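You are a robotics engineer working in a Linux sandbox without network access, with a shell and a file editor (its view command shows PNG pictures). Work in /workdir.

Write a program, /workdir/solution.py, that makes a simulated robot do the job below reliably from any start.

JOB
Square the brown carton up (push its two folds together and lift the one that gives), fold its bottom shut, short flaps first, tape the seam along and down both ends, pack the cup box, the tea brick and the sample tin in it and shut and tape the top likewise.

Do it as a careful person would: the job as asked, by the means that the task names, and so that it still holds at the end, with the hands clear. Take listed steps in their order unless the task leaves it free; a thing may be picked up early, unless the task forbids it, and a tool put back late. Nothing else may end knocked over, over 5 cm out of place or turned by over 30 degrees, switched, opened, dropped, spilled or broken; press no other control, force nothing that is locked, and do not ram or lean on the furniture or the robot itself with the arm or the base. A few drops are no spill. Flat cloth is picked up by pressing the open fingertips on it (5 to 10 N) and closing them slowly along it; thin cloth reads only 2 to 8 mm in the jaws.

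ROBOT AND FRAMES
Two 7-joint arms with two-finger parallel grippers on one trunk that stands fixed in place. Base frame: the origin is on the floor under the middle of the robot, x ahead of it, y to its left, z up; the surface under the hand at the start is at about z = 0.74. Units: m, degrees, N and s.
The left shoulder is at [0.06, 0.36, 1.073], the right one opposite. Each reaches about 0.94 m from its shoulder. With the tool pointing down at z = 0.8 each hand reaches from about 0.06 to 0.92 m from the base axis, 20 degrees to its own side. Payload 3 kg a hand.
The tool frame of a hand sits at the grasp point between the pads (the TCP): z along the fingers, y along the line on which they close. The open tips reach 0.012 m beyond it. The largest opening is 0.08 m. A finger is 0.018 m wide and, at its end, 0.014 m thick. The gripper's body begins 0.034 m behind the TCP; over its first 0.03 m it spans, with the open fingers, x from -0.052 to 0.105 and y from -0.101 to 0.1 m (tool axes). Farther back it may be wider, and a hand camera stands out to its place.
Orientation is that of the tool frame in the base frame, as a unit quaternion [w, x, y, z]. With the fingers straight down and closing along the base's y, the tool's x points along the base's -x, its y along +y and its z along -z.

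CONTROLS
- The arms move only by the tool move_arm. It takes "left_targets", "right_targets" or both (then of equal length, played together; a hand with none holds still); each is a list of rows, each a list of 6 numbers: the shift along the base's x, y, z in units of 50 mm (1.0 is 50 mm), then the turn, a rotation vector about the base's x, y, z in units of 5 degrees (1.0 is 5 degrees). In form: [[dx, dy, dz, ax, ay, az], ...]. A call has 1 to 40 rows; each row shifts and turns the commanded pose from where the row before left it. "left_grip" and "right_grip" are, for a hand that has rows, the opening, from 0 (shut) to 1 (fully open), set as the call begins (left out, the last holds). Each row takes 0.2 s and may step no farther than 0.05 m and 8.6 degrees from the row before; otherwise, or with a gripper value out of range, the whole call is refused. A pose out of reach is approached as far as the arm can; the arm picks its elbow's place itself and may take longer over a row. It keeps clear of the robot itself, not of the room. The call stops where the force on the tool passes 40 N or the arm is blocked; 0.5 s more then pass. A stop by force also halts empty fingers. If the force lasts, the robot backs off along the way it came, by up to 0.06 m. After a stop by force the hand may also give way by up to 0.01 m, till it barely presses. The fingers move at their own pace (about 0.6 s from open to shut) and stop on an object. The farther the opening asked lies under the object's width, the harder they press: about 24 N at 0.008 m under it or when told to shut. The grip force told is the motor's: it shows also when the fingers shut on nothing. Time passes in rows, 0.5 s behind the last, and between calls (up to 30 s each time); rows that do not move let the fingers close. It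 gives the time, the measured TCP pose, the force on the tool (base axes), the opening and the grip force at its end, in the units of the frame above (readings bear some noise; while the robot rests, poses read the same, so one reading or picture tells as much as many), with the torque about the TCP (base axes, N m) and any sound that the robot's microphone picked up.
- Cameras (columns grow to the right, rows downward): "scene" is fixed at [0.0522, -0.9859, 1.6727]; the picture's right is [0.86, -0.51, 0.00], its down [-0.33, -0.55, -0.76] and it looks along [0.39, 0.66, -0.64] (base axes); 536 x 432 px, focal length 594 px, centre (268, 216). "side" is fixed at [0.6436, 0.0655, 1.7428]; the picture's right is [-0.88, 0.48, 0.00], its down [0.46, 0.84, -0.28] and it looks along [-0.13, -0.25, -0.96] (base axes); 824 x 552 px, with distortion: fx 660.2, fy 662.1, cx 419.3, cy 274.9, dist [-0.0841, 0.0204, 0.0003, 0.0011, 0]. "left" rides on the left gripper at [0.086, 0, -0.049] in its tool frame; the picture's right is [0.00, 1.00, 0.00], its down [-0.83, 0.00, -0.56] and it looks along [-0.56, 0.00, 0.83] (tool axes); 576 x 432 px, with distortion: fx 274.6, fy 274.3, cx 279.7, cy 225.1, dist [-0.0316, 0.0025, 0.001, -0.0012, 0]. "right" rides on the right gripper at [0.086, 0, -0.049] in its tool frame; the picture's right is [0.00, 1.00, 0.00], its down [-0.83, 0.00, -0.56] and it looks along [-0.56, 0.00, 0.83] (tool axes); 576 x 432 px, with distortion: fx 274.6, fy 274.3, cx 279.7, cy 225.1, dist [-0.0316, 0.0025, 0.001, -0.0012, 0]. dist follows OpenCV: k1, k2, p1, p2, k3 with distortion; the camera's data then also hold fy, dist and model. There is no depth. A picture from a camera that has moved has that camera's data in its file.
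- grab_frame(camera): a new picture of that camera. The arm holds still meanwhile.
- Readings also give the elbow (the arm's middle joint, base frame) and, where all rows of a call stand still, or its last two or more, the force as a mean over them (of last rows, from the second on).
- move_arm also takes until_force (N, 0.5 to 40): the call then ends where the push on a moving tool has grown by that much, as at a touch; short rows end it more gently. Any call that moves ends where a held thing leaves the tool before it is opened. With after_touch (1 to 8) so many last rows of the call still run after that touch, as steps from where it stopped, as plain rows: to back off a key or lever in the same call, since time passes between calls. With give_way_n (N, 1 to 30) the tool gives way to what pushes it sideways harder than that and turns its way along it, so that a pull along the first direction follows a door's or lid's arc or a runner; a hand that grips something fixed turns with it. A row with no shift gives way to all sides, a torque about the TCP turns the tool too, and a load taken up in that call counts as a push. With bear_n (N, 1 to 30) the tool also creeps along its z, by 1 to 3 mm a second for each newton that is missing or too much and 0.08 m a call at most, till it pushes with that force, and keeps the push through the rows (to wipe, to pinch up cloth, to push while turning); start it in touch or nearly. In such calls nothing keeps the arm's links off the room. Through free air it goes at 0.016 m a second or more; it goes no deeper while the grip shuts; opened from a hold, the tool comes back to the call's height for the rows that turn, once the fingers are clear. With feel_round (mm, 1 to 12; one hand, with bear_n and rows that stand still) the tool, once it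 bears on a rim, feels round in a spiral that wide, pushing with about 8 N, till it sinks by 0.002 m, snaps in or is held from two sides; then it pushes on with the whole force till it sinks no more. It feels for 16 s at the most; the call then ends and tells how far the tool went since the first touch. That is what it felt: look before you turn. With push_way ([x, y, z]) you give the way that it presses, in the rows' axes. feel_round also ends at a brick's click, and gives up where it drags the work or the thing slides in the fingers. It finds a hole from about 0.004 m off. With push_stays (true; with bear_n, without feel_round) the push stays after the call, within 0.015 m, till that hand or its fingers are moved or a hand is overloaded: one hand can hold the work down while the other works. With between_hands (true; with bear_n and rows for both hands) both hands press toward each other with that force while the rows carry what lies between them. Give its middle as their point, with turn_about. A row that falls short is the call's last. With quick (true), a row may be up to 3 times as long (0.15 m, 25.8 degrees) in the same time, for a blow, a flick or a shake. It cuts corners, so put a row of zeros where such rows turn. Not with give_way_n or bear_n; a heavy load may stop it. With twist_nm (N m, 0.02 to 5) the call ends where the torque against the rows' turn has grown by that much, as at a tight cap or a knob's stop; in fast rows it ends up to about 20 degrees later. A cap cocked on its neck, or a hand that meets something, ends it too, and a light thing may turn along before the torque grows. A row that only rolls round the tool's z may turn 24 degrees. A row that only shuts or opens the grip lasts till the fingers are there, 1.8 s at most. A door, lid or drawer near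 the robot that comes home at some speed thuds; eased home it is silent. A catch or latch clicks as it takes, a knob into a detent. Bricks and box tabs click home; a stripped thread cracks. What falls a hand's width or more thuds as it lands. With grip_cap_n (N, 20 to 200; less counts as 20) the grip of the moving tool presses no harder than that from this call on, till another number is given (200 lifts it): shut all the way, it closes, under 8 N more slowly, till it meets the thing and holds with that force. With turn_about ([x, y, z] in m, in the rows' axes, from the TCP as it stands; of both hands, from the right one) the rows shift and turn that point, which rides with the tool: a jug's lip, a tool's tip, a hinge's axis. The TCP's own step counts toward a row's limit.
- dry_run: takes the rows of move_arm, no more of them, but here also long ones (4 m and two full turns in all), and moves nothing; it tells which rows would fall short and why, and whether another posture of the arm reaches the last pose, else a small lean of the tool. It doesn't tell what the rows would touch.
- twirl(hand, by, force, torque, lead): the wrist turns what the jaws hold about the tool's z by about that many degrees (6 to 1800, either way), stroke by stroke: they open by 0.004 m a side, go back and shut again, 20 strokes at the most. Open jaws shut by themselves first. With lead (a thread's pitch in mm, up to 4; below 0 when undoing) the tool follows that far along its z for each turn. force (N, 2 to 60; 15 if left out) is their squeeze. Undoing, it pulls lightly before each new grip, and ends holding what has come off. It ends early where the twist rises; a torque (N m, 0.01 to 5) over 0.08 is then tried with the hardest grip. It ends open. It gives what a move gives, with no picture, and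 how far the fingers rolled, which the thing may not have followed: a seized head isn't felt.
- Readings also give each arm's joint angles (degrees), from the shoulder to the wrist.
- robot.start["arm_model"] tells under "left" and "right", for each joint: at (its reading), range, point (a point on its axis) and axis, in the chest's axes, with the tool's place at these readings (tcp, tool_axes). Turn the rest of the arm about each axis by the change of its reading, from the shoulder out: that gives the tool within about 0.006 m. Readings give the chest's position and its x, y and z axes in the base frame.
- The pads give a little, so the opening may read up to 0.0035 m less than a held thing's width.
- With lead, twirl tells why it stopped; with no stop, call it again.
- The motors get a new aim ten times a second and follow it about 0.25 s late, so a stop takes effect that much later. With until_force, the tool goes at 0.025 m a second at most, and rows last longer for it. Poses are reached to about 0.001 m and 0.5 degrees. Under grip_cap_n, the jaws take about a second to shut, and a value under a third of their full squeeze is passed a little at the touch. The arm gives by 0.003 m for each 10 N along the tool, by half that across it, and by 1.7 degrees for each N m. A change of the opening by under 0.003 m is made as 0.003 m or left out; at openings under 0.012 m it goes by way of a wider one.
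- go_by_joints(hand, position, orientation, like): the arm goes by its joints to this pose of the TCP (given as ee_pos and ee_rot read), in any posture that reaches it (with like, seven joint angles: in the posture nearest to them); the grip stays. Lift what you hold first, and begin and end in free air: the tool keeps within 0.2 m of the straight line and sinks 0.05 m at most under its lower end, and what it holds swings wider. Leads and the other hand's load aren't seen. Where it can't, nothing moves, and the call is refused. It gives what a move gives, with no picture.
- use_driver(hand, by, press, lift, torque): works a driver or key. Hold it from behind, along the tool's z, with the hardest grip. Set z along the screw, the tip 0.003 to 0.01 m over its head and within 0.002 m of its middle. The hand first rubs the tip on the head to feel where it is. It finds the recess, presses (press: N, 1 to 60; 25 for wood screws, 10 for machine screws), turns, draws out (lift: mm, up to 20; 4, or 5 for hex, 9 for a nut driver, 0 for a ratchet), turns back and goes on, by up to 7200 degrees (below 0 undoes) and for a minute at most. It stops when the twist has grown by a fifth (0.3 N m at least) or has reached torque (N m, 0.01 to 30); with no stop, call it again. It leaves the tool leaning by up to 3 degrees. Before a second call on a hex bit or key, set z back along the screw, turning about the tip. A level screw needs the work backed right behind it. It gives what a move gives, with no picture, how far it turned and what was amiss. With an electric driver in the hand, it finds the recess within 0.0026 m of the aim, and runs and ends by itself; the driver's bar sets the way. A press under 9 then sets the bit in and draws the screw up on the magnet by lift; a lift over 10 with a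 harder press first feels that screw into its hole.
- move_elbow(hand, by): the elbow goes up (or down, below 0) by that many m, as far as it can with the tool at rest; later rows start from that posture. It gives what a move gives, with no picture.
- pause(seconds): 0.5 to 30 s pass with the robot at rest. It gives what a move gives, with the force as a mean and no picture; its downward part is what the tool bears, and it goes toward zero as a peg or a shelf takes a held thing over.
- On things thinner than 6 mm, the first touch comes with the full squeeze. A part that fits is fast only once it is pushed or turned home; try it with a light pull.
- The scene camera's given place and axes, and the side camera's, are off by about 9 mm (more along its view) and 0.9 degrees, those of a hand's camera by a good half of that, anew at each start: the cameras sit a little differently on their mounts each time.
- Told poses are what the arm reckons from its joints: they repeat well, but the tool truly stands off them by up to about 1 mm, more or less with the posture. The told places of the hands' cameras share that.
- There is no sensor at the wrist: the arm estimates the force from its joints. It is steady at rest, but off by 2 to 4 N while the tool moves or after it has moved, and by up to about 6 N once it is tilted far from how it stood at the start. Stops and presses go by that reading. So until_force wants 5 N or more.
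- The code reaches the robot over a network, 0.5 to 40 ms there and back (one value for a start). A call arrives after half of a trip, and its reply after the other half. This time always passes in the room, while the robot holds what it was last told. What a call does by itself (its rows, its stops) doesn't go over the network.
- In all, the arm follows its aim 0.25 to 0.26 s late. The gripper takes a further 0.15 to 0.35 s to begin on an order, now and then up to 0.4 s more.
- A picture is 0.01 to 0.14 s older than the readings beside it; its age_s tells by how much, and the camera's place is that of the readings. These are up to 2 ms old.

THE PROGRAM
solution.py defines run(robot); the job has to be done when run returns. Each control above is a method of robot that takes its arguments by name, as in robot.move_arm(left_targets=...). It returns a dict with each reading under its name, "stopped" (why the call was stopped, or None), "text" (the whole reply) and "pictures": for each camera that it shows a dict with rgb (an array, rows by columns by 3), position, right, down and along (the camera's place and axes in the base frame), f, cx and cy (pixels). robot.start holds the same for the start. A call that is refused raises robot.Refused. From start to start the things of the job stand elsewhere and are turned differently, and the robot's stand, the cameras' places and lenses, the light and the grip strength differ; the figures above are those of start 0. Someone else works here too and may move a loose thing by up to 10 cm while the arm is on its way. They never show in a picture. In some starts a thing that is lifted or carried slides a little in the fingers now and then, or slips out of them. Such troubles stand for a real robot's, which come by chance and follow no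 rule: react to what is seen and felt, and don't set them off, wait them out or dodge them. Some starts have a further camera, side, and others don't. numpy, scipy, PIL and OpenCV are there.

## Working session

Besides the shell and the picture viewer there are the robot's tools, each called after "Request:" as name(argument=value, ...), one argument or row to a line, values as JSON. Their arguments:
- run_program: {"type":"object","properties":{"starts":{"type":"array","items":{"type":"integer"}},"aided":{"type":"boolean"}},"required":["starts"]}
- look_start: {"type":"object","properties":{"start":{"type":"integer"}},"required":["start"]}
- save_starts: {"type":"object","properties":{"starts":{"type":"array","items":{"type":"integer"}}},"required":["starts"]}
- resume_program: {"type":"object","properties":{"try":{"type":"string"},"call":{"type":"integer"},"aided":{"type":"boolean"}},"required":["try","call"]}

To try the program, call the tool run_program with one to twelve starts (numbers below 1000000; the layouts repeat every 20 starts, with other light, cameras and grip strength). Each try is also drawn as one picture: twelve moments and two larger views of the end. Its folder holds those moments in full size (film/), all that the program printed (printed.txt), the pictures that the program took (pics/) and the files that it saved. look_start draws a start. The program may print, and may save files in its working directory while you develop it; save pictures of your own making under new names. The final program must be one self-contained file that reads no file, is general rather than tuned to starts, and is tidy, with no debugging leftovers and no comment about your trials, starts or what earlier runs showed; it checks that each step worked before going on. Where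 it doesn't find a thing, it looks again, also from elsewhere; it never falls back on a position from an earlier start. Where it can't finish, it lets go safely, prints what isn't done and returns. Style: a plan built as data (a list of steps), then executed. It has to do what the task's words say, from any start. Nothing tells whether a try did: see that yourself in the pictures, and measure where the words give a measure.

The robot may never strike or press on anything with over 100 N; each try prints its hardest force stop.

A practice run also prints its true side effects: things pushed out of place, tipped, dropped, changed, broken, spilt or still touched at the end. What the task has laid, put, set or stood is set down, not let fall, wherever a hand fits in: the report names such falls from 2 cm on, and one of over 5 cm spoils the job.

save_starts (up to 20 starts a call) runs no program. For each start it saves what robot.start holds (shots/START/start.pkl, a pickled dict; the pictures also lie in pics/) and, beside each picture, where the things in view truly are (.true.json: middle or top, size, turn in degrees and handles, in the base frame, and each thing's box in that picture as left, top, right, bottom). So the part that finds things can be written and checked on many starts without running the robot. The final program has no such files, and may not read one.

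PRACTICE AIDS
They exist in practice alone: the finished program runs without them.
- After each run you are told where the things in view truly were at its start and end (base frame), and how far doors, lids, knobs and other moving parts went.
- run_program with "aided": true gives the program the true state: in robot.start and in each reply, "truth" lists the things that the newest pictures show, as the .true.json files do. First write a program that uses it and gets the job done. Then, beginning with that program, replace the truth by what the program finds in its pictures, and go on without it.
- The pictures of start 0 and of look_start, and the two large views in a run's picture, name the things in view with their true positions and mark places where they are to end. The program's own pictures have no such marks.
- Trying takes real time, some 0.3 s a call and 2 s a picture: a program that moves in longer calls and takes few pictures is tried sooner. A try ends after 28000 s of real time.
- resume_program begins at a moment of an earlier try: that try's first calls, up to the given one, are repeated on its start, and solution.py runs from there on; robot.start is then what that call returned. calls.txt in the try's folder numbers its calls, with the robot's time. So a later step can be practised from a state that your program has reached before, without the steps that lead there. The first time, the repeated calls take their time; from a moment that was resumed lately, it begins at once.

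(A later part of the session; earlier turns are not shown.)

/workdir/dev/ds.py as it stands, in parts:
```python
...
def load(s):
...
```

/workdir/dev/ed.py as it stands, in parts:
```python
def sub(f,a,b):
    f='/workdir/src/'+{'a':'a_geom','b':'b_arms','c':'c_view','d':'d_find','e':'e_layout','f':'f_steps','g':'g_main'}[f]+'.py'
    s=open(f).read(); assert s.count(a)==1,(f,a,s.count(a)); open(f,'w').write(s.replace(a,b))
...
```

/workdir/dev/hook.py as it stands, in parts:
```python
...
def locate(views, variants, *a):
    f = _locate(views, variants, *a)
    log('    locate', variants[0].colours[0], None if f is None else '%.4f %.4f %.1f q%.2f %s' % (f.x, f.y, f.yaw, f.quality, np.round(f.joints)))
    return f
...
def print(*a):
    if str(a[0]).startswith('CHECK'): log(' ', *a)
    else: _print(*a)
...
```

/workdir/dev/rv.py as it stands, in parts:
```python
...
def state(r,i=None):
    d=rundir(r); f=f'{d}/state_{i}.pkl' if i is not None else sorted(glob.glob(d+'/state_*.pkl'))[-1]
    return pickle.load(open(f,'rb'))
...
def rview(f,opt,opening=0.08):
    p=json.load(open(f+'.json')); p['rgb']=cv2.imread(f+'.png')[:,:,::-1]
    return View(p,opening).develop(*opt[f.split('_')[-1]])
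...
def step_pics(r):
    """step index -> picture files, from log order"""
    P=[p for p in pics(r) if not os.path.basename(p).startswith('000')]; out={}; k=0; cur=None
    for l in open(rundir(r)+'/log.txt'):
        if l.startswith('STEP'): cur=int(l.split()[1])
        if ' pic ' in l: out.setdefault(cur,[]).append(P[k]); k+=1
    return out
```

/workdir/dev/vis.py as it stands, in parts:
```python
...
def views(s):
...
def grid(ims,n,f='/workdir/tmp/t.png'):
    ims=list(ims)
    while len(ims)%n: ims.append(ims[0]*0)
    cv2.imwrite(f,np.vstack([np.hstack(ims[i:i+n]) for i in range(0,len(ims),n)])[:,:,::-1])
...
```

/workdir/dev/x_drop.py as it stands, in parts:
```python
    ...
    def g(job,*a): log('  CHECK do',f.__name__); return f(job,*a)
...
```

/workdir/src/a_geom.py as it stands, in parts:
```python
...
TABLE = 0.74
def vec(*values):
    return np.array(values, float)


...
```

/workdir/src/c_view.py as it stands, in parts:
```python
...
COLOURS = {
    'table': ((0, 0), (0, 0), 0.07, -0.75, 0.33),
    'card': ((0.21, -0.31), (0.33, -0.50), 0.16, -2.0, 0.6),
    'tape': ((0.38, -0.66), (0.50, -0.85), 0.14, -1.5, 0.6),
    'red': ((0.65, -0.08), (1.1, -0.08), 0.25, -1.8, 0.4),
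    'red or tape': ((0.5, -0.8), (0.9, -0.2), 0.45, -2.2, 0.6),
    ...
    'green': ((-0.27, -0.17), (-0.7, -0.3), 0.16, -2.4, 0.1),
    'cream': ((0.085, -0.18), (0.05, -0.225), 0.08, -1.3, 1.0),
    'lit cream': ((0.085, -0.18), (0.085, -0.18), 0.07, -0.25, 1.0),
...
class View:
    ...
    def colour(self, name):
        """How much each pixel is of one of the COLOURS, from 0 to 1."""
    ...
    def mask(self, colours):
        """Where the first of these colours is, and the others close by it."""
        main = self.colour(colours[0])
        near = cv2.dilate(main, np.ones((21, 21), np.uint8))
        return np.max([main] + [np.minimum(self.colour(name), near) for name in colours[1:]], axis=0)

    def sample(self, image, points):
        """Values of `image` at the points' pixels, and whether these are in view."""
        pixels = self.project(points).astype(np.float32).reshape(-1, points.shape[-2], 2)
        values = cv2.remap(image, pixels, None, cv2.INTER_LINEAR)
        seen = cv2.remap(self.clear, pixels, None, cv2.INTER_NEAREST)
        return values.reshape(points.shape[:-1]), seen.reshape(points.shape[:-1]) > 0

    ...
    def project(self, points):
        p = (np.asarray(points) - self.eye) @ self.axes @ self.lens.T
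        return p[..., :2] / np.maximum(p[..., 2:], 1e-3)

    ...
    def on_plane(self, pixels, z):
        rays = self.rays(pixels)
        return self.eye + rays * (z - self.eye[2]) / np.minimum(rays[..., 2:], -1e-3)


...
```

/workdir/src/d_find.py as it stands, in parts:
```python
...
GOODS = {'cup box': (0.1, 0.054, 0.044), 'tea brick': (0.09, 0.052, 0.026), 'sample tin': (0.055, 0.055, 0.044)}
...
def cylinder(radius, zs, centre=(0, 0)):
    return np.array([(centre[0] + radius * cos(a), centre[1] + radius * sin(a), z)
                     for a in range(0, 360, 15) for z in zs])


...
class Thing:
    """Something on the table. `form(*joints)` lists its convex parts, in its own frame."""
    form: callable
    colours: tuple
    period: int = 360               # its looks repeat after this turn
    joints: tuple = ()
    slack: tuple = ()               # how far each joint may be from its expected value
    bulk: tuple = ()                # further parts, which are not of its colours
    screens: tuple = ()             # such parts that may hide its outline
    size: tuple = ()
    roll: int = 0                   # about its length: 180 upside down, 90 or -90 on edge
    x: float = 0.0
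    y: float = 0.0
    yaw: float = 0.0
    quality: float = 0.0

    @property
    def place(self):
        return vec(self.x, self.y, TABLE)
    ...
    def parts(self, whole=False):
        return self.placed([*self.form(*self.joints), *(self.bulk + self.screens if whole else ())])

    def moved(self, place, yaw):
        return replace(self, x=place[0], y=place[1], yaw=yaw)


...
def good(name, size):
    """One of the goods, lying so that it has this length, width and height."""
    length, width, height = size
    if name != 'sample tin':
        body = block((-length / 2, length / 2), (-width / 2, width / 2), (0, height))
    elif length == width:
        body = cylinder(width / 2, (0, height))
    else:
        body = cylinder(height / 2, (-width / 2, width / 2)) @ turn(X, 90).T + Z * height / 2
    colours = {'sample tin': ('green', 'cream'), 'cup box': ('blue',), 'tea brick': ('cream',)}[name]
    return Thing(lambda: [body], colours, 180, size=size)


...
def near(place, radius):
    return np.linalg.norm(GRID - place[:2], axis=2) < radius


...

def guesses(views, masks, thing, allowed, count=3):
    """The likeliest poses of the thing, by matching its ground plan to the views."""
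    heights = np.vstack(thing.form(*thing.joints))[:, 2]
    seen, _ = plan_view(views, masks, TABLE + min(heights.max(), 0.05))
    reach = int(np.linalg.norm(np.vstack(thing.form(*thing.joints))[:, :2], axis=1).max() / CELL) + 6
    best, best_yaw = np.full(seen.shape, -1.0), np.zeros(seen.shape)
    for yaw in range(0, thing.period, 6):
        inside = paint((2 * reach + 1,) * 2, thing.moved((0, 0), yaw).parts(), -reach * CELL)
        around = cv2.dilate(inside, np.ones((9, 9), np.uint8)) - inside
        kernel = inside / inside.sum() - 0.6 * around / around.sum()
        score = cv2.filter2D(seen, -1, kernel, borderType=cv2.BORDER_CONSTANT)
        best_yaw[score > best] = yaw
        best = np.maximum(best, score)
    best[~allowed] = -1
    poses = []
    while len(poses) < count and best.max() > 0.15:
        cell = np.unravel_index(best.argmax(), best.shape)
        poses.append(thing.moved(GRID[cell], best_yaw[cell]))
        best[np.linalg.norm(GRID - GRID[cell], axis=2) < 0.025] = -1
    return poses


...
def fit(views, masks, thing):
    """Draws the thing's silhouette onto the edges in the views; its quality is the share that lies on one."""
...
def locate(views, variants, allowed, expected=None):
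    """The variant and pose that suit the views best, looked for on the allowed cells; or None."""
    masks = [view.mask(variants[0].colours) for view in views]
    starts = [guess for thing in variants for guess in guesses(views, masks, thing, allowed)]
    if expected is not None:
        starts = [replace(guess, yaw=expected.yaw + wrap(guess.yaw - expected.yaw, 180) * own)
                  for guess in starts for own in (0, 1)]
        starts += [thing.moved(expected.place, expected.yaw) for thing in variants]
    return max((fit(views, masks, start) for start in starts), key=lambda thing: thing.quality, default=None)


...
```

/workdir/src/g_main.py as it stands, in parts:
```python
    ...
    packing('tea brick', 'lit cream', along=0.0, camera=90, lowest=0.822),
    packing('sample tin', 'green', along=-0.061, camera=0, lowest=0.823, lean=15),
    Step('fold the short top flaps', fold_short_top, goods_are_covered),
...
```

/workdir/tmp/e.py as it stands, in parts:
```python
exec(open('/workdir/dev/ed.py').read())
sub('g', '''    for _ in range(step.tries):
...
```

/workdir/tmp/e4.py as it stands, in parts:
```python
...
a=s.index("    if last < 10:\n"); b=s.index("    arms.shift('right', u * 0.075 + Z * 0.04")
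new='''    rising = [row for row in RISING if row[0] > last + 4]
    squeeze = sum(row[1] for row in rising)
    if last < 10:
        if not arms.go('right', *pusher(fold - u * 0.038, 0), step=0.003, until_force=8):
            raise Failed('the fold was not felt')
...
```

View /workdir/tmp/t.png

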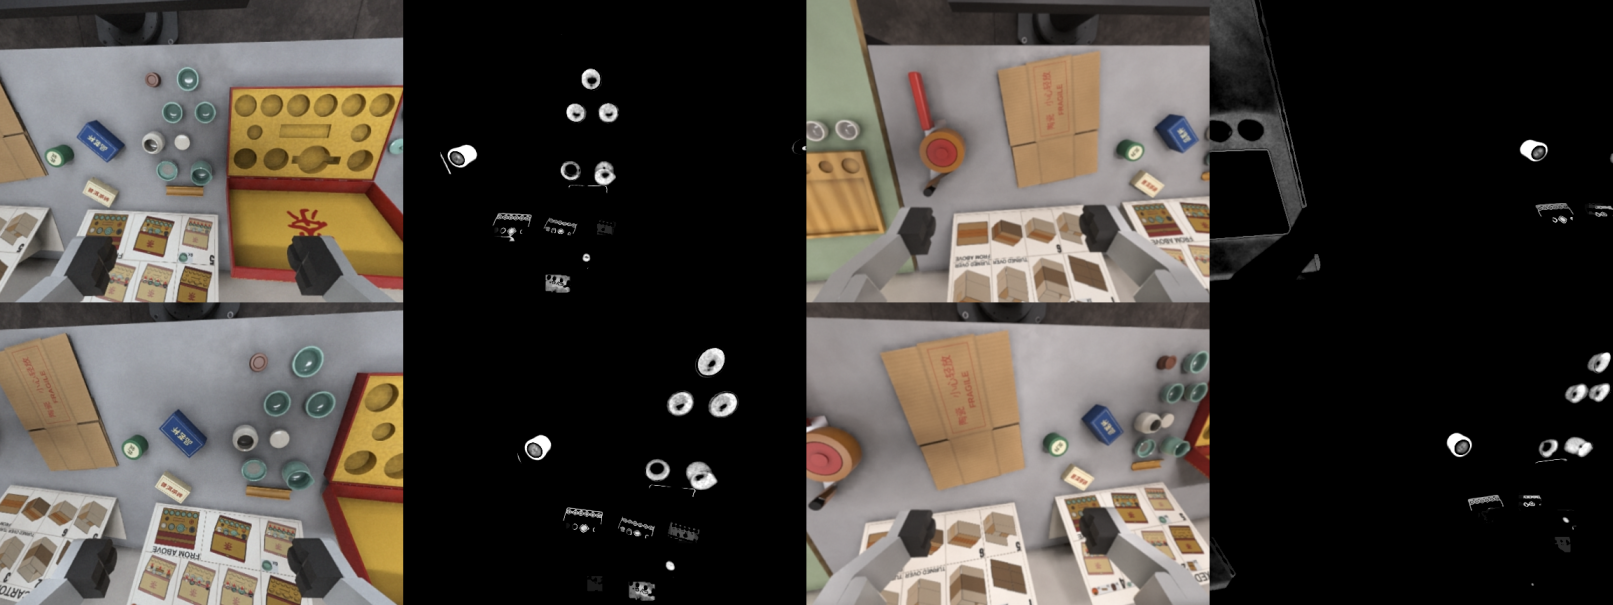

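```bash
cd /workdir && ls shots | tr '\n' ' '; ls shots/3 shots/3/* | head -20; cat dev/ds.py; ls -d runs/*/state_1.pkl | sed 's/runs.//; s/.state_1.pkl//' | tr '\n' ' '; du -sh runs; df -h /workdir | tail -1
```

```text
0 1 10 11 12 13 14 15 16 17 18 19 2 3 4 5 6 7 8 9 shots/3/start.pkl

shots/3:
pics
start.pkl

shots/3/pics:
000_left.json
000_left.png
000_left.true.json
000_right.json
000_right.png
000_right.true.json
000_scene.json
000_scene.png
000_scene.true.json
000_side.json
000_side.png
000_side.true.json
import pickle,glob,cv2,numpy as np,json,os
def load(s):
    f=glob.glob('/workdir/runs/04[456]_start%d/D.pkl'%s)
    if not f:
        d='/workdir/runs/046_start33/pics/'; D=[]
        for n in '002_left 003_right 005_left 006_right 009_left 010_right 012_left 013_right'.split():
            c=json.load(open(d+n+'.json')); c={k:(np.array(v) if isinstance(v,list) else v) for k,v in c.items()}
            c['rgb']=cv2.imread(d+n+'.png')[:,:,::-1].copy()
            D.append(dict(label='survey',hand=n[4:],pic=c,grip=0.08,truth=json.load(open('/workdir/shots/13/pics/000_left.true.json'))['things']))
        return D
    D=pickle.load(open(f[0],'rb'))
    for d in D: d['pic']['rgb']=cv2.imdecode(d['pic']['rgb'],1)
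    return D
def truth(d): return {t['name']:t for t in d['truth']}
def first(s,D):
    T={}
    for d in D[::-1]: T.update(truth(d))
    for f in glob.glob('/workdir/shots/%d/pics/*.true.json'%(s%20)):
        for t in json.load(open(f))['things']: T.setdefault(t['name'],t)
    return T
047_start21 047_start24 050_start20 050_start23 050_start26 050_start28 050_start31 050_start33 050_start35 050_start38 052_start26 052_start35 054_start21 054_start26 054_start28 054_start31 058_start21 058_start26 058_start28 058_start31 062_start33 063_start40 063_start42 063_start43 063_start45 063_start47 063_start49 063_start50 063_start52 069_start41 069_start44 069_start53 069_start54 069_start56 069_start57 069_start58 069_start59 074_start60 074_start61 074_start62 074_start63 074_start64 074_start65 074_start66 074_start67 074_start68 074_start69 074_start70 074_start71 2.8G	runs
/dev/vda        252G  4.3G   77G   6% /
```

```bash
cd /workdir && cat > dev/surveys.py <<'E'
# all recorded surveys: start -> (views, truth)
exec(open('/workdir/dev/rv.py').read())
def truth0(s):
    T={}
    for f in glob.glob('/workdir/shots/%d/pics/*.true.json'%(s%20)):
        for t in json.load(open(f))['things']: T.setdefault(t['name'],t)
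    return T
def all_surveys():
    seen=set()
    for f in sorted(glob.glob('/workdir/runs/*/state_1.pkl'),reverse=True):
        r=f.split('/')[-2]; s=int(r.split('start')[1])
        if s in seen: continue
        sp=step_pics(r)
        if 0 not in sp: continue
        seen.add(s); opt=state(r,1)['rest']['optics']
        yield s,[rview(p,opt) for p in sp[0][:8]],truth0(s)
    for s in range(20,40):
        if s not in seen:
            yield s,[d['v'] for d in views(s) if d['label']=='survey'],truth0(s)
E
cat > tmp/s.py <<'E'
exec(open('/workdir/dev/surveys.py').read())
out=[]
for s,V,T in all_surveys():
    line='%d'%s
    for name in GOODS:
        t=good(name,GOODS[name]); masks=[v.mask(t.colours) for v in V]; c=vec(*T[name]['centre'])
        F=[fit(V,masks,g) for g in guesses(V,masks,t,near(vec(0.5,-0.1),0.75),8)]
        ok=[np.hypot(f.x-c[0],f.y-c[1])<0.012 for f in F]
        line+='  %s rank %s good %.2f bad %.2f'%(name[:3],ok.index(True) if any(ok) else '-',max([f.quality for f,o in zip(F,ok) if o],default=0),max([f.quality for f,o in zip(F,ok) if not o],default=0))
    # colours of tin and of celadon
    def col(p):
        vals=[]
        for v in V:
            tint=[v.sample(np.ascontiguousarray(im),p[None]) for im in (v.tint[...,0],v.tint[...,1],v.light)]
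            vals.append(np.array([a[0][0][tint[0][1][0]] for a in tint]).T)
        return np.vstack(vals)
    c=vec(*T['sample tin']['centre']); ring=cylinder(0.0245,(TABLE+0.044,),c[:2]); tin=col(ring)
    cel=[col(cylinder(0.017,(t['centre'][2]+0.005,),t['centre'][:2])) for k,t in T.items() if 'celadon' in k and t['centre'][1]<0.45 and 'centre' in t]
    cel=np.vstack(cel) if cel else np.zeros((1,3))
    print(line,' tin',np.round(np.median(tin,0),2).tolist(),'cel',np.round(np.median(cel,0),2).tolist(),flush=True)
E
timeout 570 python3 tmp/s.py
```

```text
71  cup rank 0 good 0.89 bad 0.38  tea rank 0 good 0.96 bad 0.21  sam rank 0 good 0.96 bad 0.73  tin [-0.18000000715255737, -0.1899999976158142, -0.11999999731779099] cel [0.0, 0.0, 0.0]
70  cup rank 0 good 0.93 bad 0.39  tea rank 0 good 0.97 bad 0.26  sam rank 0 good 0.98 bad 0.77  tin [-0.23000000417232513, -0.20999999344348907, -0.14000000059604645] cel [-0.14000000059604645, -0.05000000074505806, -0.019999999552965164]
69  cup rank 0 good 0.90 bad 0.37  tea rank 0 good 0.97 bad 0.38  sam rank 0 good 0.88 bad 0.75  tin [-0.2199999988079071, -0.23000000417232513, -0.11999999731779099] cel [-0.20999999344348907, -0.07000000029802322, -0.1899999976158142]
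68  cup rank 0 good 0.95 bad 0.34  tea rank 0 good 0.97 bad 0.27  sam rank 0 good 0.96 bad 0.68  tin [-0.23000000417232513, -0.2199999988079071, -0.2199999988079071] cel [0.0, 0.0, 0.0]
67  cup rank 0 good 0.95 bad 0.00  tea rank 0 good 0.97 bad 0.29  sam rank 0 good 0.95 bad 0.80  tin [-0.23000000417232513, -0.23000000417232513, -0.10999999940395355] cel [0.0, 0.0, 0.0]
66  cup rank 0 good 0.95 bad 0.43  tea rank 0 good 0.98 bad 0.22  sam rank 0 good 0.96 bad 0.83  tin [-0.20999999344348907, -0.20000000298023224, -0.09000000357627869] cel [-0.14000000059604645, -0.05999999865889549, -0.03999999910593033]
65  cup rank 0 good 0.90 bad 0.38  tea rank 0 good 0.97 bad 0.26  sam rank 0 good 0.97 bad 0.72  tin [-0.23999999463558197, -0.20999999344348907, -0.1599999964237213] cel [-0.1599999964237213, -0.05000000074505806, -0.009999999776482582]
64  cup rank 0 good 0.83 bad 0.39  tea rank 0 good 0.94 bad 0.30  sam rank 0 good 0.93 bad 0.78  tin [-0.2199999988079071, -0.2199999988079071, -0.11999999731779099] cel [-0.1899999976158142, -0.07000000029802322, -0.17000000178813934]
63  cup rank 0 good 0.89 bad 0.37  tea rank 0 good 0.97 bad 0.27  sam rank 0 good 0.97 bad 0.68  tin [-0.23000000417232513, -0.20999999344348907, -0.1599999964237213] cel [-0.1599999964237213, -0.05000000074505806, 0.019999999552965164]
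62  cup rank 0 good 0.97 bad 0.00  tea rank 0 good 0.98 bad 0.26  sam rank 0 good 0.96 bad 0.79  tin [-0.28999999165534973, -0.2199999988079071, -0.17000000178813934] cel [-0.15000000596046448, -0.05000000074505806, -0.07000000029802322]
61  cup rank 0 good 0.97 bad 0.00  tea rank 0 good 0.97 bad 0.28  sam rank 0 good 0.97 bad 0.72  tin [-0.28999999165534973, -0.20999999344348907, -0.27000001072883606] cel [0.0, 0.0, 0.0]
60  cup rank 0 good 0.94 bad 0.37  tea rank 0 good 0.97 bad 0.25  sam rank 3 good 0.92 bad 0.77  tin [-0.25, -0.20000000298023224, -0.10999999940395355] cel [-0.18000000715255737, -0.05999999865889549, -0.10999999940395355]
59  cup rank 0 good 0.93 bad 0.37  tea rank 1 good 0.96 bad 0.24  sam rank 1 good 0.89 bad 0.75  tin [-0.27000001072883606, -0.20999999344348907, -0.10000000149011612] cel [-0.14000000059604645, -0.05999999865889549, -0.07000000029802322]
58  cup rank 0 good 0.79 bad 0.31  tea rank 0 good 0.97 bad 0.23  sam rank 0 good 0.95 bad 0.77  tin [-0.14000000059604645, -0.1899999976158142, -0.009999999776482582] cel [0.0, 0.0, 0.0]
57  cup rank 0 good 0.91 bad 0.39  tea rank 0 good 0.97 bad 0.32  sam rank 0 good 0.92 bad 0.80  tin [-0.25, -0.2199999988079071, -0.15000000596046448] cel [-0.20000000298023224, -0.07000000029802322, -0.20000000298023224]
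56  cup rank 0 good 0.92 bad 0.35  tea rank 0 good 0.97 bad 0.23  sam rank 0 good 0.98 bad 0.78  tin [-0.25999999046325684, -0.20000000298023224, -0.05999999865889549] cel [0.0, 0.0, 0.0]
54  cup rank 0 good 0.83 bad 0.35  tea rank 0 good 0.89 bad 0.30  sam rank 0 good 0.88 bad 0.62  tin [-0.23999999463558197, -0.20999999344348907, -0.20999999344348907] cel [-0.1899999976158142, -0.05999999865889549, -0.23000000417232513]
53  cup rank 0 good 0.88 bad 0.38  tea rank 0 good 0.97 bad 0.24  sam rank 0 good 0.95 bad 0.76  tin [-0.23999999463558197, -0.2199999988079071, -0.12999999523162842] cel [-0.18000000715255737, -0.05999999865889549, -0.07999999821186066]
44  cup rank 0 good 0.94 bad 0.38  tea rank 0 good 0.97 bad 0.28  sam rank 0 good 0.97 bad 0.79  tin [-0.25, -0.2199999988079071, -0.12999999523162842] cel [-0.20000000298023224, -0.07000000029802322, -0.1899999976158142]
41  cup rank 0 good 0.96 bad 0.33  tea rank 0 good 0.97 bad 0.22  sam rank 0 good 0.98 bad 0.68  tin [-0.20999999344348907, -0.20999999344348907, -0.20000000298023224] cel [0.0, 0.0, 0.0]
52  cup rank 0 good 0.78 bad 0.33  tea rank 0 good 0.95 bad 0.30  sam rank 0 good 0.96 bad 0.61  tin [-0.1599999964237213, -0.1899999976158142, -0.10000000149011612] cel [-0.15000000596046448, -0.05999999865889549, -0.09000000357627869]
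50  cup rank 0 good 0.90 bad 0.38  tea rank 0 good 0.97 bad 0.26  sam rank 0 good 0.98 bad 0.77  tin [-0.23000000417232513, -0.20000000298023224, -0.17000000178813934] cel [-0.12999999523162842, -0.05999999865889549, -0.009999999776482582]
49  cup rank 0 good 0.85 bad 0.35  tea rank 0 good 0.95 bad 0.38  sam rank 0 good 0.90 bad 0.69  tin [-0.17000000178813934, -0.20000000298023224, -0.07000000029802322] cel [-0.20000000298023224, -0.05999999865889549, -0.20000000298023224]
47  cup rank 0 good 0.92 bad 0.00  tea rank 0 good 0.97 bad 0.29  sam rank 1 good 0.88 bad 0.71  tin [-0.23000000417232513, -0.2199999988079071, -0.12999999523162842] cel [0.0, 0.0, 0.0]
45  cup rank 0 good 0.89 bad 0.37  tea rank 0 good 0.97 bad 0.25  sam rank 0 good 0.97 bad 0.69  tin [-0.23999999463558197, -0.20999999344348907, -0.18000000715255737] cel [-0.17000000178813934, -0.05999999865889549, -0.009999999776482582]
43  cup rank 0 good 0.92 bad 0.37  tea rank 0 good 0.96 bad 0.24  sam rank 0 good 0.96 bad 0.66  tin [-0.23000000417232513, -0.20999999344348907, -0.17000000178813934] cel [-0.14000000059604645, -0.05000000074505806, 0.029999999329447746]
42  cup rank 0 good 0.95 bad 0.37  tea rank 0 good 0.97 bad 0.26  sam rank 0 good 0.95 bad 0.83  tin [-0.23999999463558197, -0.20000000298023224, -0.11999999731779099] cel [-0.12999999523162842, -0.05000000074505806, -0.05999999865889549]
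40  cup rank 0 good 0.96 bad 0.00  tea rank 0 good 0.97 bad 0.28  sam rank 0 good 0.97 bad 0.80  tin [-0.27000001072883606, -0.20000000298023224, -0.12999999523162842] cel [-0.18000000715255737, -0.05999999865889549, -0.15000000596046448]
33  cup rank 0 good 0.97 bad 0.40  tea rank 0 good 0.97 bad 0.24  sam rank 0 good 0.97 bad 0.80  tin [-0.25, -0.2199999988079071, -0.23000000417232513] cel [-0.1899999976158142, -0.05999999865889549, -0.17000000178813934]
31  cup rank 0 good 0.80 bad 0.40  tea rank 0 good 0.96 bad 0.24  sam rank 0 good 0.96 bad 0.76  tin [-0.23000000417232513, -0.20000000298023224, -0.11999999731779099] cel [0.0, 0.0, 0.0]
28  cup rank 0 good 0.97 bad 0.45  tea rank 0 good 0.96 bad 0.24  sam rank 0 good 0.98 bad 0.67  tin [-0.23999999463558197, -0.20999999344348907, -0.25] cel [0.0, 0.0, 0.0]
26  cup rank 0 good 0.80 bad 0.36  tea rank 0 good 0.98 bad 0.25  sam rank 0 good 0.96 bad 0.77  tin [-0.23000000417232513, -0.20999999344348907, -0.1599999964237213] cel [-0.12999999523162842, -0.05999999865889549, -0.019999999552965164]
21  cup rank 0 good 0.85 bad 0.00  tea rank 0 good 0.97 bad 0.24  sam rank 0 good 0.98 bad 0.59  tin [-0.25, -0.20999999344348907, -0.23000000417232513] cel [0.0, 0.0, 0.0]
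35  cup rank 0 good 0.91 bad 0.36  tea rank 0 good 0.97 bad 0.24  sam rank 0 good 0.97 bad 0.75  tin [-0.20000000298023224, -0.18000000715255737, -0.28999999165534973] cel [-0.12999999523162842, -0.05000000074505806, 0.009999999776482582]
38  cup rank 0 good 0.78 bad 0.00  tea rank 0 good 0.97 bad 0.23  sam rank 0 good 0.96 bad 0.75  tin [-0.1899999976158142, -0.20999999344348907, -0.10000000149011612] cel [0.0, 0.0, 0.0]
23  cup rank 0 good 0.89 bad 0.38  tea rank 0 good 0.97 bad 0.24  sam rank 0 good 0.98 bad 0.66  tin [-0.20999999344348907, -0.20000000298023224, -0.17000000178813934] cel [-0.15000000596046448, -0.05000000074505806, 0.05999999865889549]
20  cup rank 0 good 0.94 bad 0.39  tea rank 0 good 0.97 bad 0.24  sam rank 0 good 0.97 bad 0.78  tin [-0.23999999463558197, -0.20000000298023224, -0.09000000357627869] cel [-0.18000000715255737, -0.05999999865889549, -0.10000000149011612]
24  cup rank 0 good 0.86 bad 0.39  tea rank 0 good 0.94 bad 0.28  sam rank 0 good 0.98 bad 0.82  tin [-0.20999999344348907, -0.20000000298023224, -0.10000000149011612] cel [-0.1899999976158142, -0.05999999865889549, -0.10999999940395355]
22  cup rank 0 good 0.89 bad 0.33  tea rank 0 good 0.88 bad 0.28  sam rank 0 good 0.90 bad 0.82  tin [-0.18000000715255737, -0.20000000298023224, -0.07999999821186066] cel [-0.14000000059604645, -0.05999999865889549, -0.019999999552965164]
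25  cup rank 0 good 0.87 bad 0.38  tea rank 0 good 0.97 bad 0.24  sam rank 0 good 0.94 bad 0.73  tin [-0.18000000715255737, -0.1899999976158142, -0.14000000059604645] cel [-0.1599999964237213, -0.05000000074505806, -0.07000000029802322]
27  cup rank 0 good 0.96 bad 0.00  tea rank 0 good 0.97 bad 0.29  sam rank 0 good 0.96 bad 0.82  tin [-0.23000000417232513, -0.23000000417232513, -0.11999999731779099] cel [0.0, 0.0, 0.0]
29  cup rank 0 good 0.97 bad 0.37  tea rank 0 good 0.97 bad 0.39  sam rank 0 good 0.95 bad 0.79  tin [-0.20000000298023224, -0.23000000417232513, -0.10999999940395355] cel [-0.20999999344348907, -0.07000000029802322, -0.1899999976158142]
30  cup rank 0 good 0.97 bad 0.38  tea rank 0 good 0.97 bad 0.27  sam rank 0 good 0.97 bad 0.80  tin [-0.23999999463558197, -0.20999999344348907, -0.17000000178813934] cel [-0.14000000059604645, -0.05999999865889549, 0.029999999329447746]
32  cup rank 0 good 0.92 bad 0.00  tea rank 0 good 0.97 bad 0.28  sam rank 0 good 0.93 bad 0.74  tin [-0.23000000417232513, -0.2199999988079071, -0.14000000059604645] cel [-0.15000000596046448, -0.07000000029802322, -0.0]
34  cup rank 0 good 0.81 bad 0.38  tea rank 0 good 0.97 bad 0.32  sam rank 0 good 0.95 bad 0.61  tin [-0.2199999988079071, -0.20000000298023224, -0.23000000417232513] cel [-0.20000000298023224, -0.05999999865889549, -0.20000000298023224]
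36  cup rank 0 good 0.97 bad 0.00  tea rank 0 good 0.97 bad 0.24  sam rank 0 good 0.96 bad 0.76  tin [-0.27000001072883606, -0.20999999344348907, -0.11999999731779099] cel [0.0, 0.0, 0.0]
37  cup rank 0 good 0.88 bad 0.39  tea rank 0 good 0.95 bad 0.34  sam rank 0 good 0.98 bad 0.76  tin [-0.20999999344348907, -0.20999999344348907, -0.14000000059604645] cel [-0.1899999976158142, -0.07000000029802322, -0.23999999463558197]
39  cup rank 0 good 0.88 bad 0.37  tea rank 0 good 0.97 bad 0.39  sam rank 1 good 0.88 bad 0.74  tin [-0.23999999463558197, -0.20000000298023224, -0.07999999821186066] cel [-0.1599999964237213, -0.05999999865889549, -0.09000000357627869]
```

```bash
cd /workdir && cat > tmp/s.py <<'E'
exec(open('/workdir/dev/surveys.py').read())
H=np.zeros((2,3,200,200))
for k,(s,V,T) in enumerate(all_surveys()):
    c=vec(*T['sample tin']['centre']); t=good('sample tin',GOODS['sample tin']).moved(c,0)
    for v in V:
        m=np.zeros(v.clear.shape,np.uint8); cv2.fillConvexPoly(m,cv2.convexHull(v.project(t.parts()[0]).astype(np.int32)),1)
        m=cv2.erode(m,np.ones((5,5)))*v.clear>0
        pix=np.dstack(np.indices(v.clear.shape)[::-1]); p=v.on_plane(pix,TABLE+0.02)
        o=(v.colour('green')>0.3)&(v.clear>0)&(p[...,1]>c[1]+0.09)&(p[...,0]<0.66)&(p[...,1]<0.6)
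        for i,mm in enumerate((m,o)):
            H[0,i]+=np.histogram2d(v.tint[...,1][mm],v.tint[...,0][mm],200,[[-0.6,0.2],[-1.2,0.2]])[0]
            H[1,i]+=np.histogram2d(v.light[mm],v.tint[...,0][mm],200,[[-2.5,1],[-1.2,0.2]])[0]
im=np.hstack([np.dstack([np.log1p(h[1])/np.log1p(h[1].max()),np.log1p(h[0])/np.log1p(h[0].max()),np.log1p(h[1])/np.log1p(h[1].max())]) for h in H])
im=cv2.resize((im*255).astype(np.uint8),None,fx=3,fy=3,interpolation=cv2.INTER_NEAREST)
for x in np.arange(-1.2,0.2,0.2):
    for o in (0,600): cv2.line(im,(int((x+1.2)/1.4*600)+o,0),(int((x+1.2)/1.4*600)+o,600),(80,80,80)); cv2.putText(im,'%.1f'%x,(int((x+1.2)/1.4*600)+o,12),0,.4,(255,255,255))
for y in np.arange(-0.6,0.2,0.1): cv2.line(im,(0,int((y+.6)/.8*600)),(600,int((y+.6)/.8*600)),(80,80,80)); cv2.putText(im,'%.1f'%y,(0,int((y+.6)/.8*600)),0,.4,(255,255,255))
for y in np.arange(-2.5,1,0.5): cv2.line(im,(600,int((y+2.5)/3.5*600)),(1200,int((y+2.5)/3.5*600)),(80,80,80)); cv2.putText(im,'%.1f'%y,(600,int((y+2.5)/3.5*600)),0,.4,(255,255,255))
cv2.imwrite('tmp/t.png',im)
E
timeout 570 python3 tmp/s.py
```

```text
(no output)
```

View /workdir/tmp/t.png

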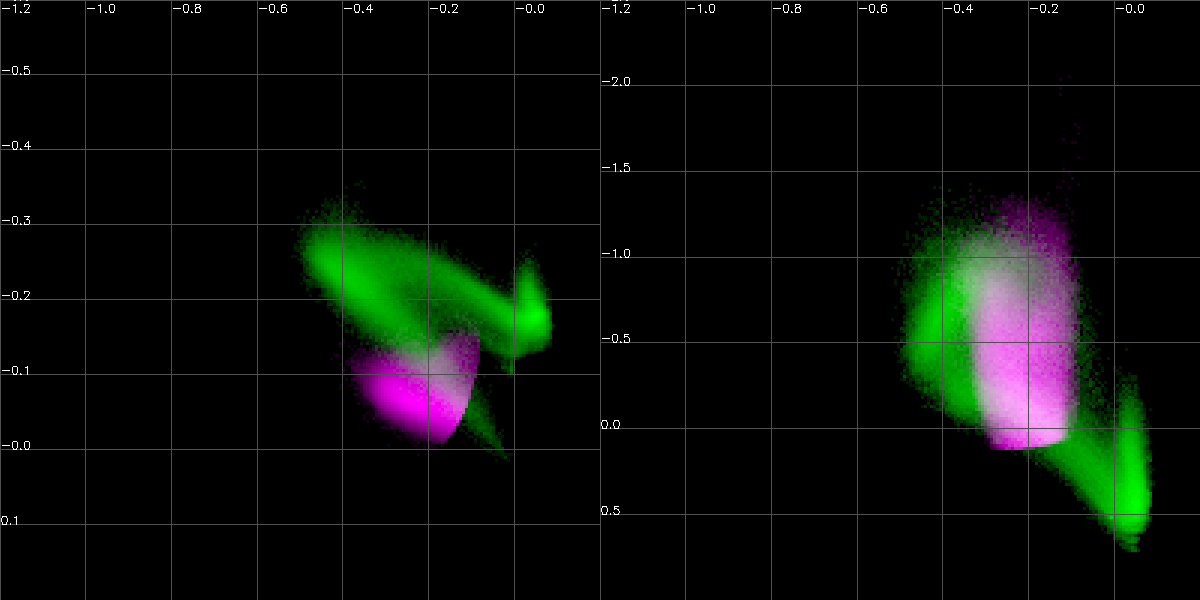

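```bash
cd /workdir && cat dev/ed.py && python3 - <<'E'
exec(open('/workdir/dev/ed.py').read())
sub('c',"""    'cream': ((0.085""","""    'deep green': ((-0.32, -0.24), (-0.6, -0.3), 0.085, -2.4, 0.1),
    'cream': ((0.085""")
sub('d',"('green', 'cream')","('deep green', 'green', 'cream')")
sub('d',"allowed, count=3)","allowed, count=5)")
E
cat > tmp/s.py <<'E'
exec(open('/workdir/dev/surveys.py').read())
R=[]
for s,V,T in all_surveys():
    name='sample tin'
    t=good(name,GOODS[name]); masks=[v.mask(t.colours) for v in V]; c=vec(*T[name]['centre'])
    F=[fit(V,masks,g) for g in guesses(V,masks,t,near(vec(0.5,-0.1),0.75),8)]
    ok=[np.hypot(f.x-c[0],f.y-c[1])<0.012 for f in F]
    b=max(F,key=lambda f:f.quality)
    R.append((ok.index(True),max([f.quality for f,o in zip(F,ok) if o],default=0),max([f.quality for f,o in zip(F,ok) if not o],default=0),np.hypot(b.x-c[0],b.y-c[1])*1000))
R=np.array(R); np.set_printoptions(precision=2); print(R.min(0),R.max(0),R.mean(0))
# close-ups
import re
for f in sorted(glob.glob('/workdir/runs/0[67]*/state_16.pkl')):
    r=f.split('/')[-2]; sp=step_pics(r); S=state(r,16)
    if 16 not in sp or 'sample tin' not in S['things']: continue
    v=rview(sp[16][0],S['rest']['optics']); th=S['things']['sample tin']; out=[]
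    for cols in (('green','cream'),('deep green','green','cream')):
        last=replace(good('sample tin',th[3]),colours=cols).moved(th[:2],th[2]); g=locate([v],[last],near(last.place,0.12),last); out.append(g)
    print(r,'q %.2f %.2f d %.1f'%(out[0].quality,out[1].quality,1000*np.linalg.norm(out[0].place-out[1].place)),end=' | ')
E
timeout 570 python3 tmp/s.py
```

```text
def sub(f,a,b):
    f='/workdir/src/'+{'a':'a_geom','b':'b_arms','c':'c_view','d':'d_find','e':'e_layout','f':'f_steps','g':'g_main'}[f]+'.py'
    s=open(f).read(); assert s.count(a)==1,(f,a,s.count(a)); open(f,'w').write(s.replace(a,b))
def fn(f,name,new):
    """replace a top-level def"""
    import re
    f='/workdir/src/'+{'a':'a_geom','b':'b_arms','c':'c_view','d':'d_find','e':'e_layout','f':'f_steps','g':'g_main'}[f]+'.py'
    s=open(f).read(); a=s.index('\ndef '+name+'(')+1; m=re.search(r'\n\n\n(?=\S)',s[a:]); b=a+m.start() if m else len(s)-1
    open(f,'w').write(s[:a]+new.strip('\n')+s[b:])
[0.   0.8  0.   0.05] [0.   0.98 0.   3.71] [0.   0.92 0.   1.45]
061_start28 q 0.84 0.84 d 0.0 | 063_start43 q 0.90 0.83 d 0.2 | 063_start45 q 0.83 0.84 d 0.1 | 063_start47 q 0.94 0.94 d 0.0 | 063_start49 q 0.94 0.93 d 0.1 | 063_start50 q 0.68 0.49 d 0.0 | 063_start52 q 0.90 0.72 d 0.7 | 069_start44 q 0.81 0.80 d 0.1 | 069_start53 q 0.94 0.87 d 0.1 | 069_start54 q 0.93 0.93 d 0.0 | 069_start56 q 0.92 0.82 d 0.3 | 069_start57 q 0.80 0.72 d 0.1 | 069_start58 q 0.94 0.81 d 0.1 | 069_start59 q 0.94 0.81 d 0.1 | 074_start60 q 0.48 0.00 d 5.5 | 074_start61 q 0.94 0.77 d 0.2 | 074_start62 q 0.00 0.00 d 0.0 | 074_start63 q 0.92 0.85 d 0.0 | 074_start64 q 0.70 0.56 d 0.1 | 074_start65 q 0.85 0.82 d 0.0 | 074_start66 q 0.94 0.94 d 0.0 | 074_start67 q 0.94 0.94 d 0.1 | 074_start68 q 0.93 0.76 d 0.1 | 074_start69 q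 0.89 0.72 d 1.0 | 074_start71 q 0.90 0.91 d 0.1 | 
```

```bash
cd /workdir && cat > tmp/s.py <<'E'
exec(open('/workdir/dev/surveys.py').read())
COLOURS['g1']=((-0.2,-0.22),(-0.6,-0.34),0.11,-2.4,0.1)
COLOURS['g2']=((-0.22,-0.24),(-0.6,-0.38),0.14,-2.4,0.1)
COLOURS['g3']=((-0.27,-0.26),(-0.6,-0.38),0.16,-2.4,0.1)
VAR=[('green','cream'),('g1','cream'),('g2','cream'),('g3','cream')]
R=[]
for k,(s,V,T) in enumerate(all_surveys()):
    if k%2 and s!=60: continue
    name='sample tin'; row=[]
    for cols in VAR[1:]:
        t=replace(good(name,GOODS[name]),colours=cols); masks=[v.mask(t.colours) for v in V]; c=vec(*T[name]['centre'])
        F=[fit(V,masks,g) for g in guesses(V,masks,t,near(vec(0.5,-0.1),0.75),5)]
        ok=[np.hypot(f.x-c[0],f.y-c[1])<0.012 for f in F]
        b=max(F,key=lambda f:f.quality)
        row.append((ok.index(True),max([f.quality for f,o in zip(F,ok) if o],default=0),max([f.quality for f,o in zip(F,ok) if not o],default=0),np.hypot(b.x-c[0],b.y-c[1])*1000))
    R.append(row)
R=np.array(R); np.set_printoptions(precision=2); print(R.min(0),R.max(0),R.mean(0),sep='\n')
Q=[]
for f in sorted(glob.glob('/workdir/runs/0[67]*/state_16.pkl')):
    r=f.split('/')[-2]; sp=step_pics(r); S=state(r,16)
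    if 16 not in sp or 'sample tin' not in S['things'] or r in('074_start60','074_start62'): continue
    v=rview(sp[16][0],S['rest']['optics']); th=S['things']['sample tin']; out=[]
    for cols in VAR:
        last=replace(good('sample tin',th[3]),colours=cols).moved(th[:2],th[2]); g=locate([v],[last],near(last.place,0.12),last); out.append(g)
    Q.append([g.quality for g in out]+[1000*np.linalg.norm(out[0].place-g.place) for g in out[1:]])
Q=np.array(Q); print(Q.min(0),Q.max(0),Q.mean(0),sep='\n')
ims=[]
for r in ('063_start50','074_start64','074_start62','069_start57'):
    v=rview(step_pics(r)[16][0],state(r,16)['rest']['optics']); ims+=[v.rgb]+[np.repeat((255*v.mask(c)).astype(np.uint8)[...,None],3,2) for c in (VAR[0],VAR[2])]
grid([cv2.resize(i,None,fx=.5,fy=.5) for i in ims],6)
E
timeout 570 python3 tmp/s.py
```

```text
[[0.   0.85 0.   0.17]
 [0.   0.85 0.   0.06]
 [0.   0.85 0.   0.04]]
[[0.   0.98 0.3  4.34]
 [0.   0.98 0.   4.14]
 [0.   0.98 0.   3.84]]
[[0.   0.95 0.01 1.52]
 [0.   0.95 0.   1.48]
 [0.   0.95 0.   1.4 ]]
[0.68 0.46 0.54 0.41 0.06 0.04 0.04]
[0.94 0.94 0.94 0.94 1.02 0.67 0.85]
[0.88 0.86 0.87 0.84 0.27 0.24 0.26]
```

View /workdir/tmp/t.png

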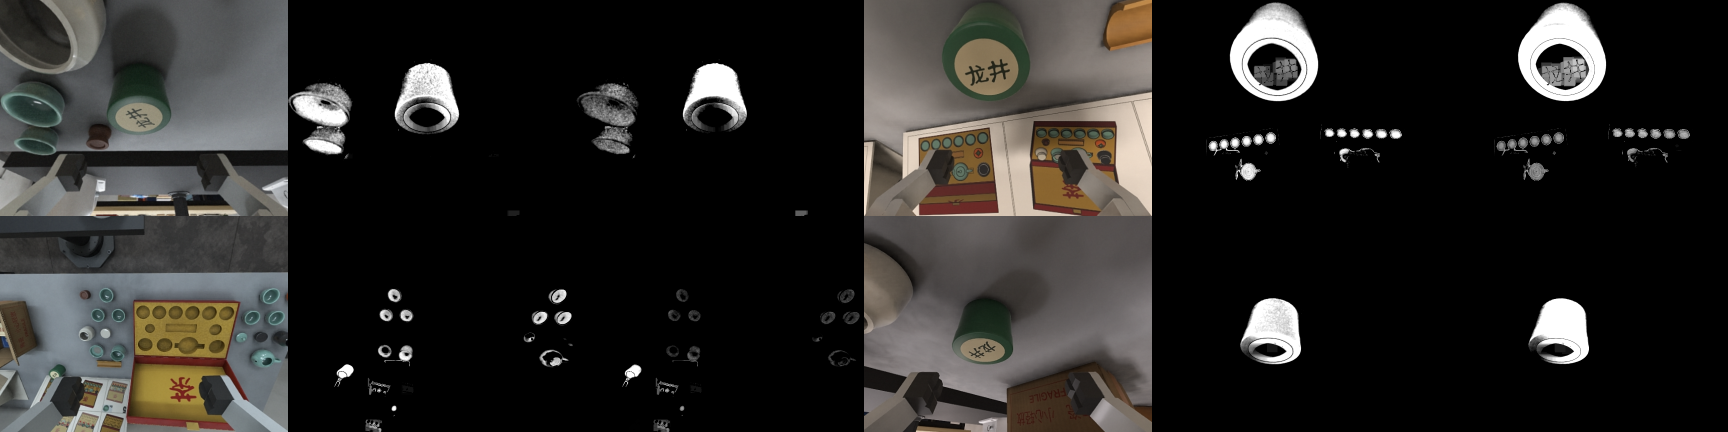

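```bash
cd /workdir && sed -i "s/^VAR=.*/VAR=[('green','cream'),('g2','green','cream'),('g3','green','cream')]/" tmp/s.py && timeout 570 python3 tmp/s.py
```

```text
[[0.   0.87 0.   0.19]
 [0.   0.88 0.   0.15]]
[[0.   0.98 0.76 3.93]
 [1.   0.98 0.75 3.82]]
[[0.   0.95 0.45 1.27]
 [0.04 0.95 0.47 1.27]]
[0.68 0.66 0.58 0.   0.  ]
[0.94 0.94 0.94 0.8  0.28]
[0.88 0.88 0.88 0.11 0.05]
```

```bash
cd /workdir && python3 - <<'E'
exec(open('/workdir/dev/ed.py').read())
sub('d',"('deep green', 'green', 'cream')","('green', 'cream')")
sub('d',"""    slack: tuple = ()  ""","""    slack: tuple = ()  """)
sub('d',"""    size: tuple = ()
""","""    mark: tuple = ()                # a narrower colour, which tells it from things that look alike
    size: tuple = ()
""")
sub('d',"return Thing(lambda: [body], colours, 180, size=size)","return Thing(lambda: [body], colours, 180, mark=('deep green',) if 'green' in colours else (), size=size)")
sub('d',"""    masks = [view.mask(variants[0].colours) for view in views]
    starts = [guess for thing in variants for guess in guesses(views, masks, thing, allowed)]
""","""    mark, colours = variants[0].mark, variants[0].colours
    masks = [view.mask(colours) for view in views]
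    marked = [view.mask(mark + colours) for view in views] if mark else masks
    starts = [guess for thing in variants for guess in guesses(views, marked, thing, allowed)]
""")
sub('d',"allowed, count=5)","allowed, count=4)")
E
cat > tmp/s.py <<'E'
exec(open('/workdir/dev/surveys.py').read())
R=[]
for s,V,T in all_surveys():
    row=[]
    for name in GOODS:
        c=vec(*T[name]['centre']); b=locate(V,[good(name,GOODS[name])],near(vec(0.5,-0.1),0.75)); row+=[b.quality,np.hypot(b.x-c[0],b.y-c[1])*1000]
    R.append(row)
R=np.array(R); np.set_printoptions(precision=2); print(len(R),R.min(0),R.max(0),R.mean(0),sep='\n')
E
timeout 570 python3 tmp/s.py
```

```text
48
[0.78 0.23 0.88 0.2  0.88 0.05]
[0.97 2.87 0.98 4.36 0.98 3.86]
[0.9  1.23 0.96 1.45 0.95 1.43]
```

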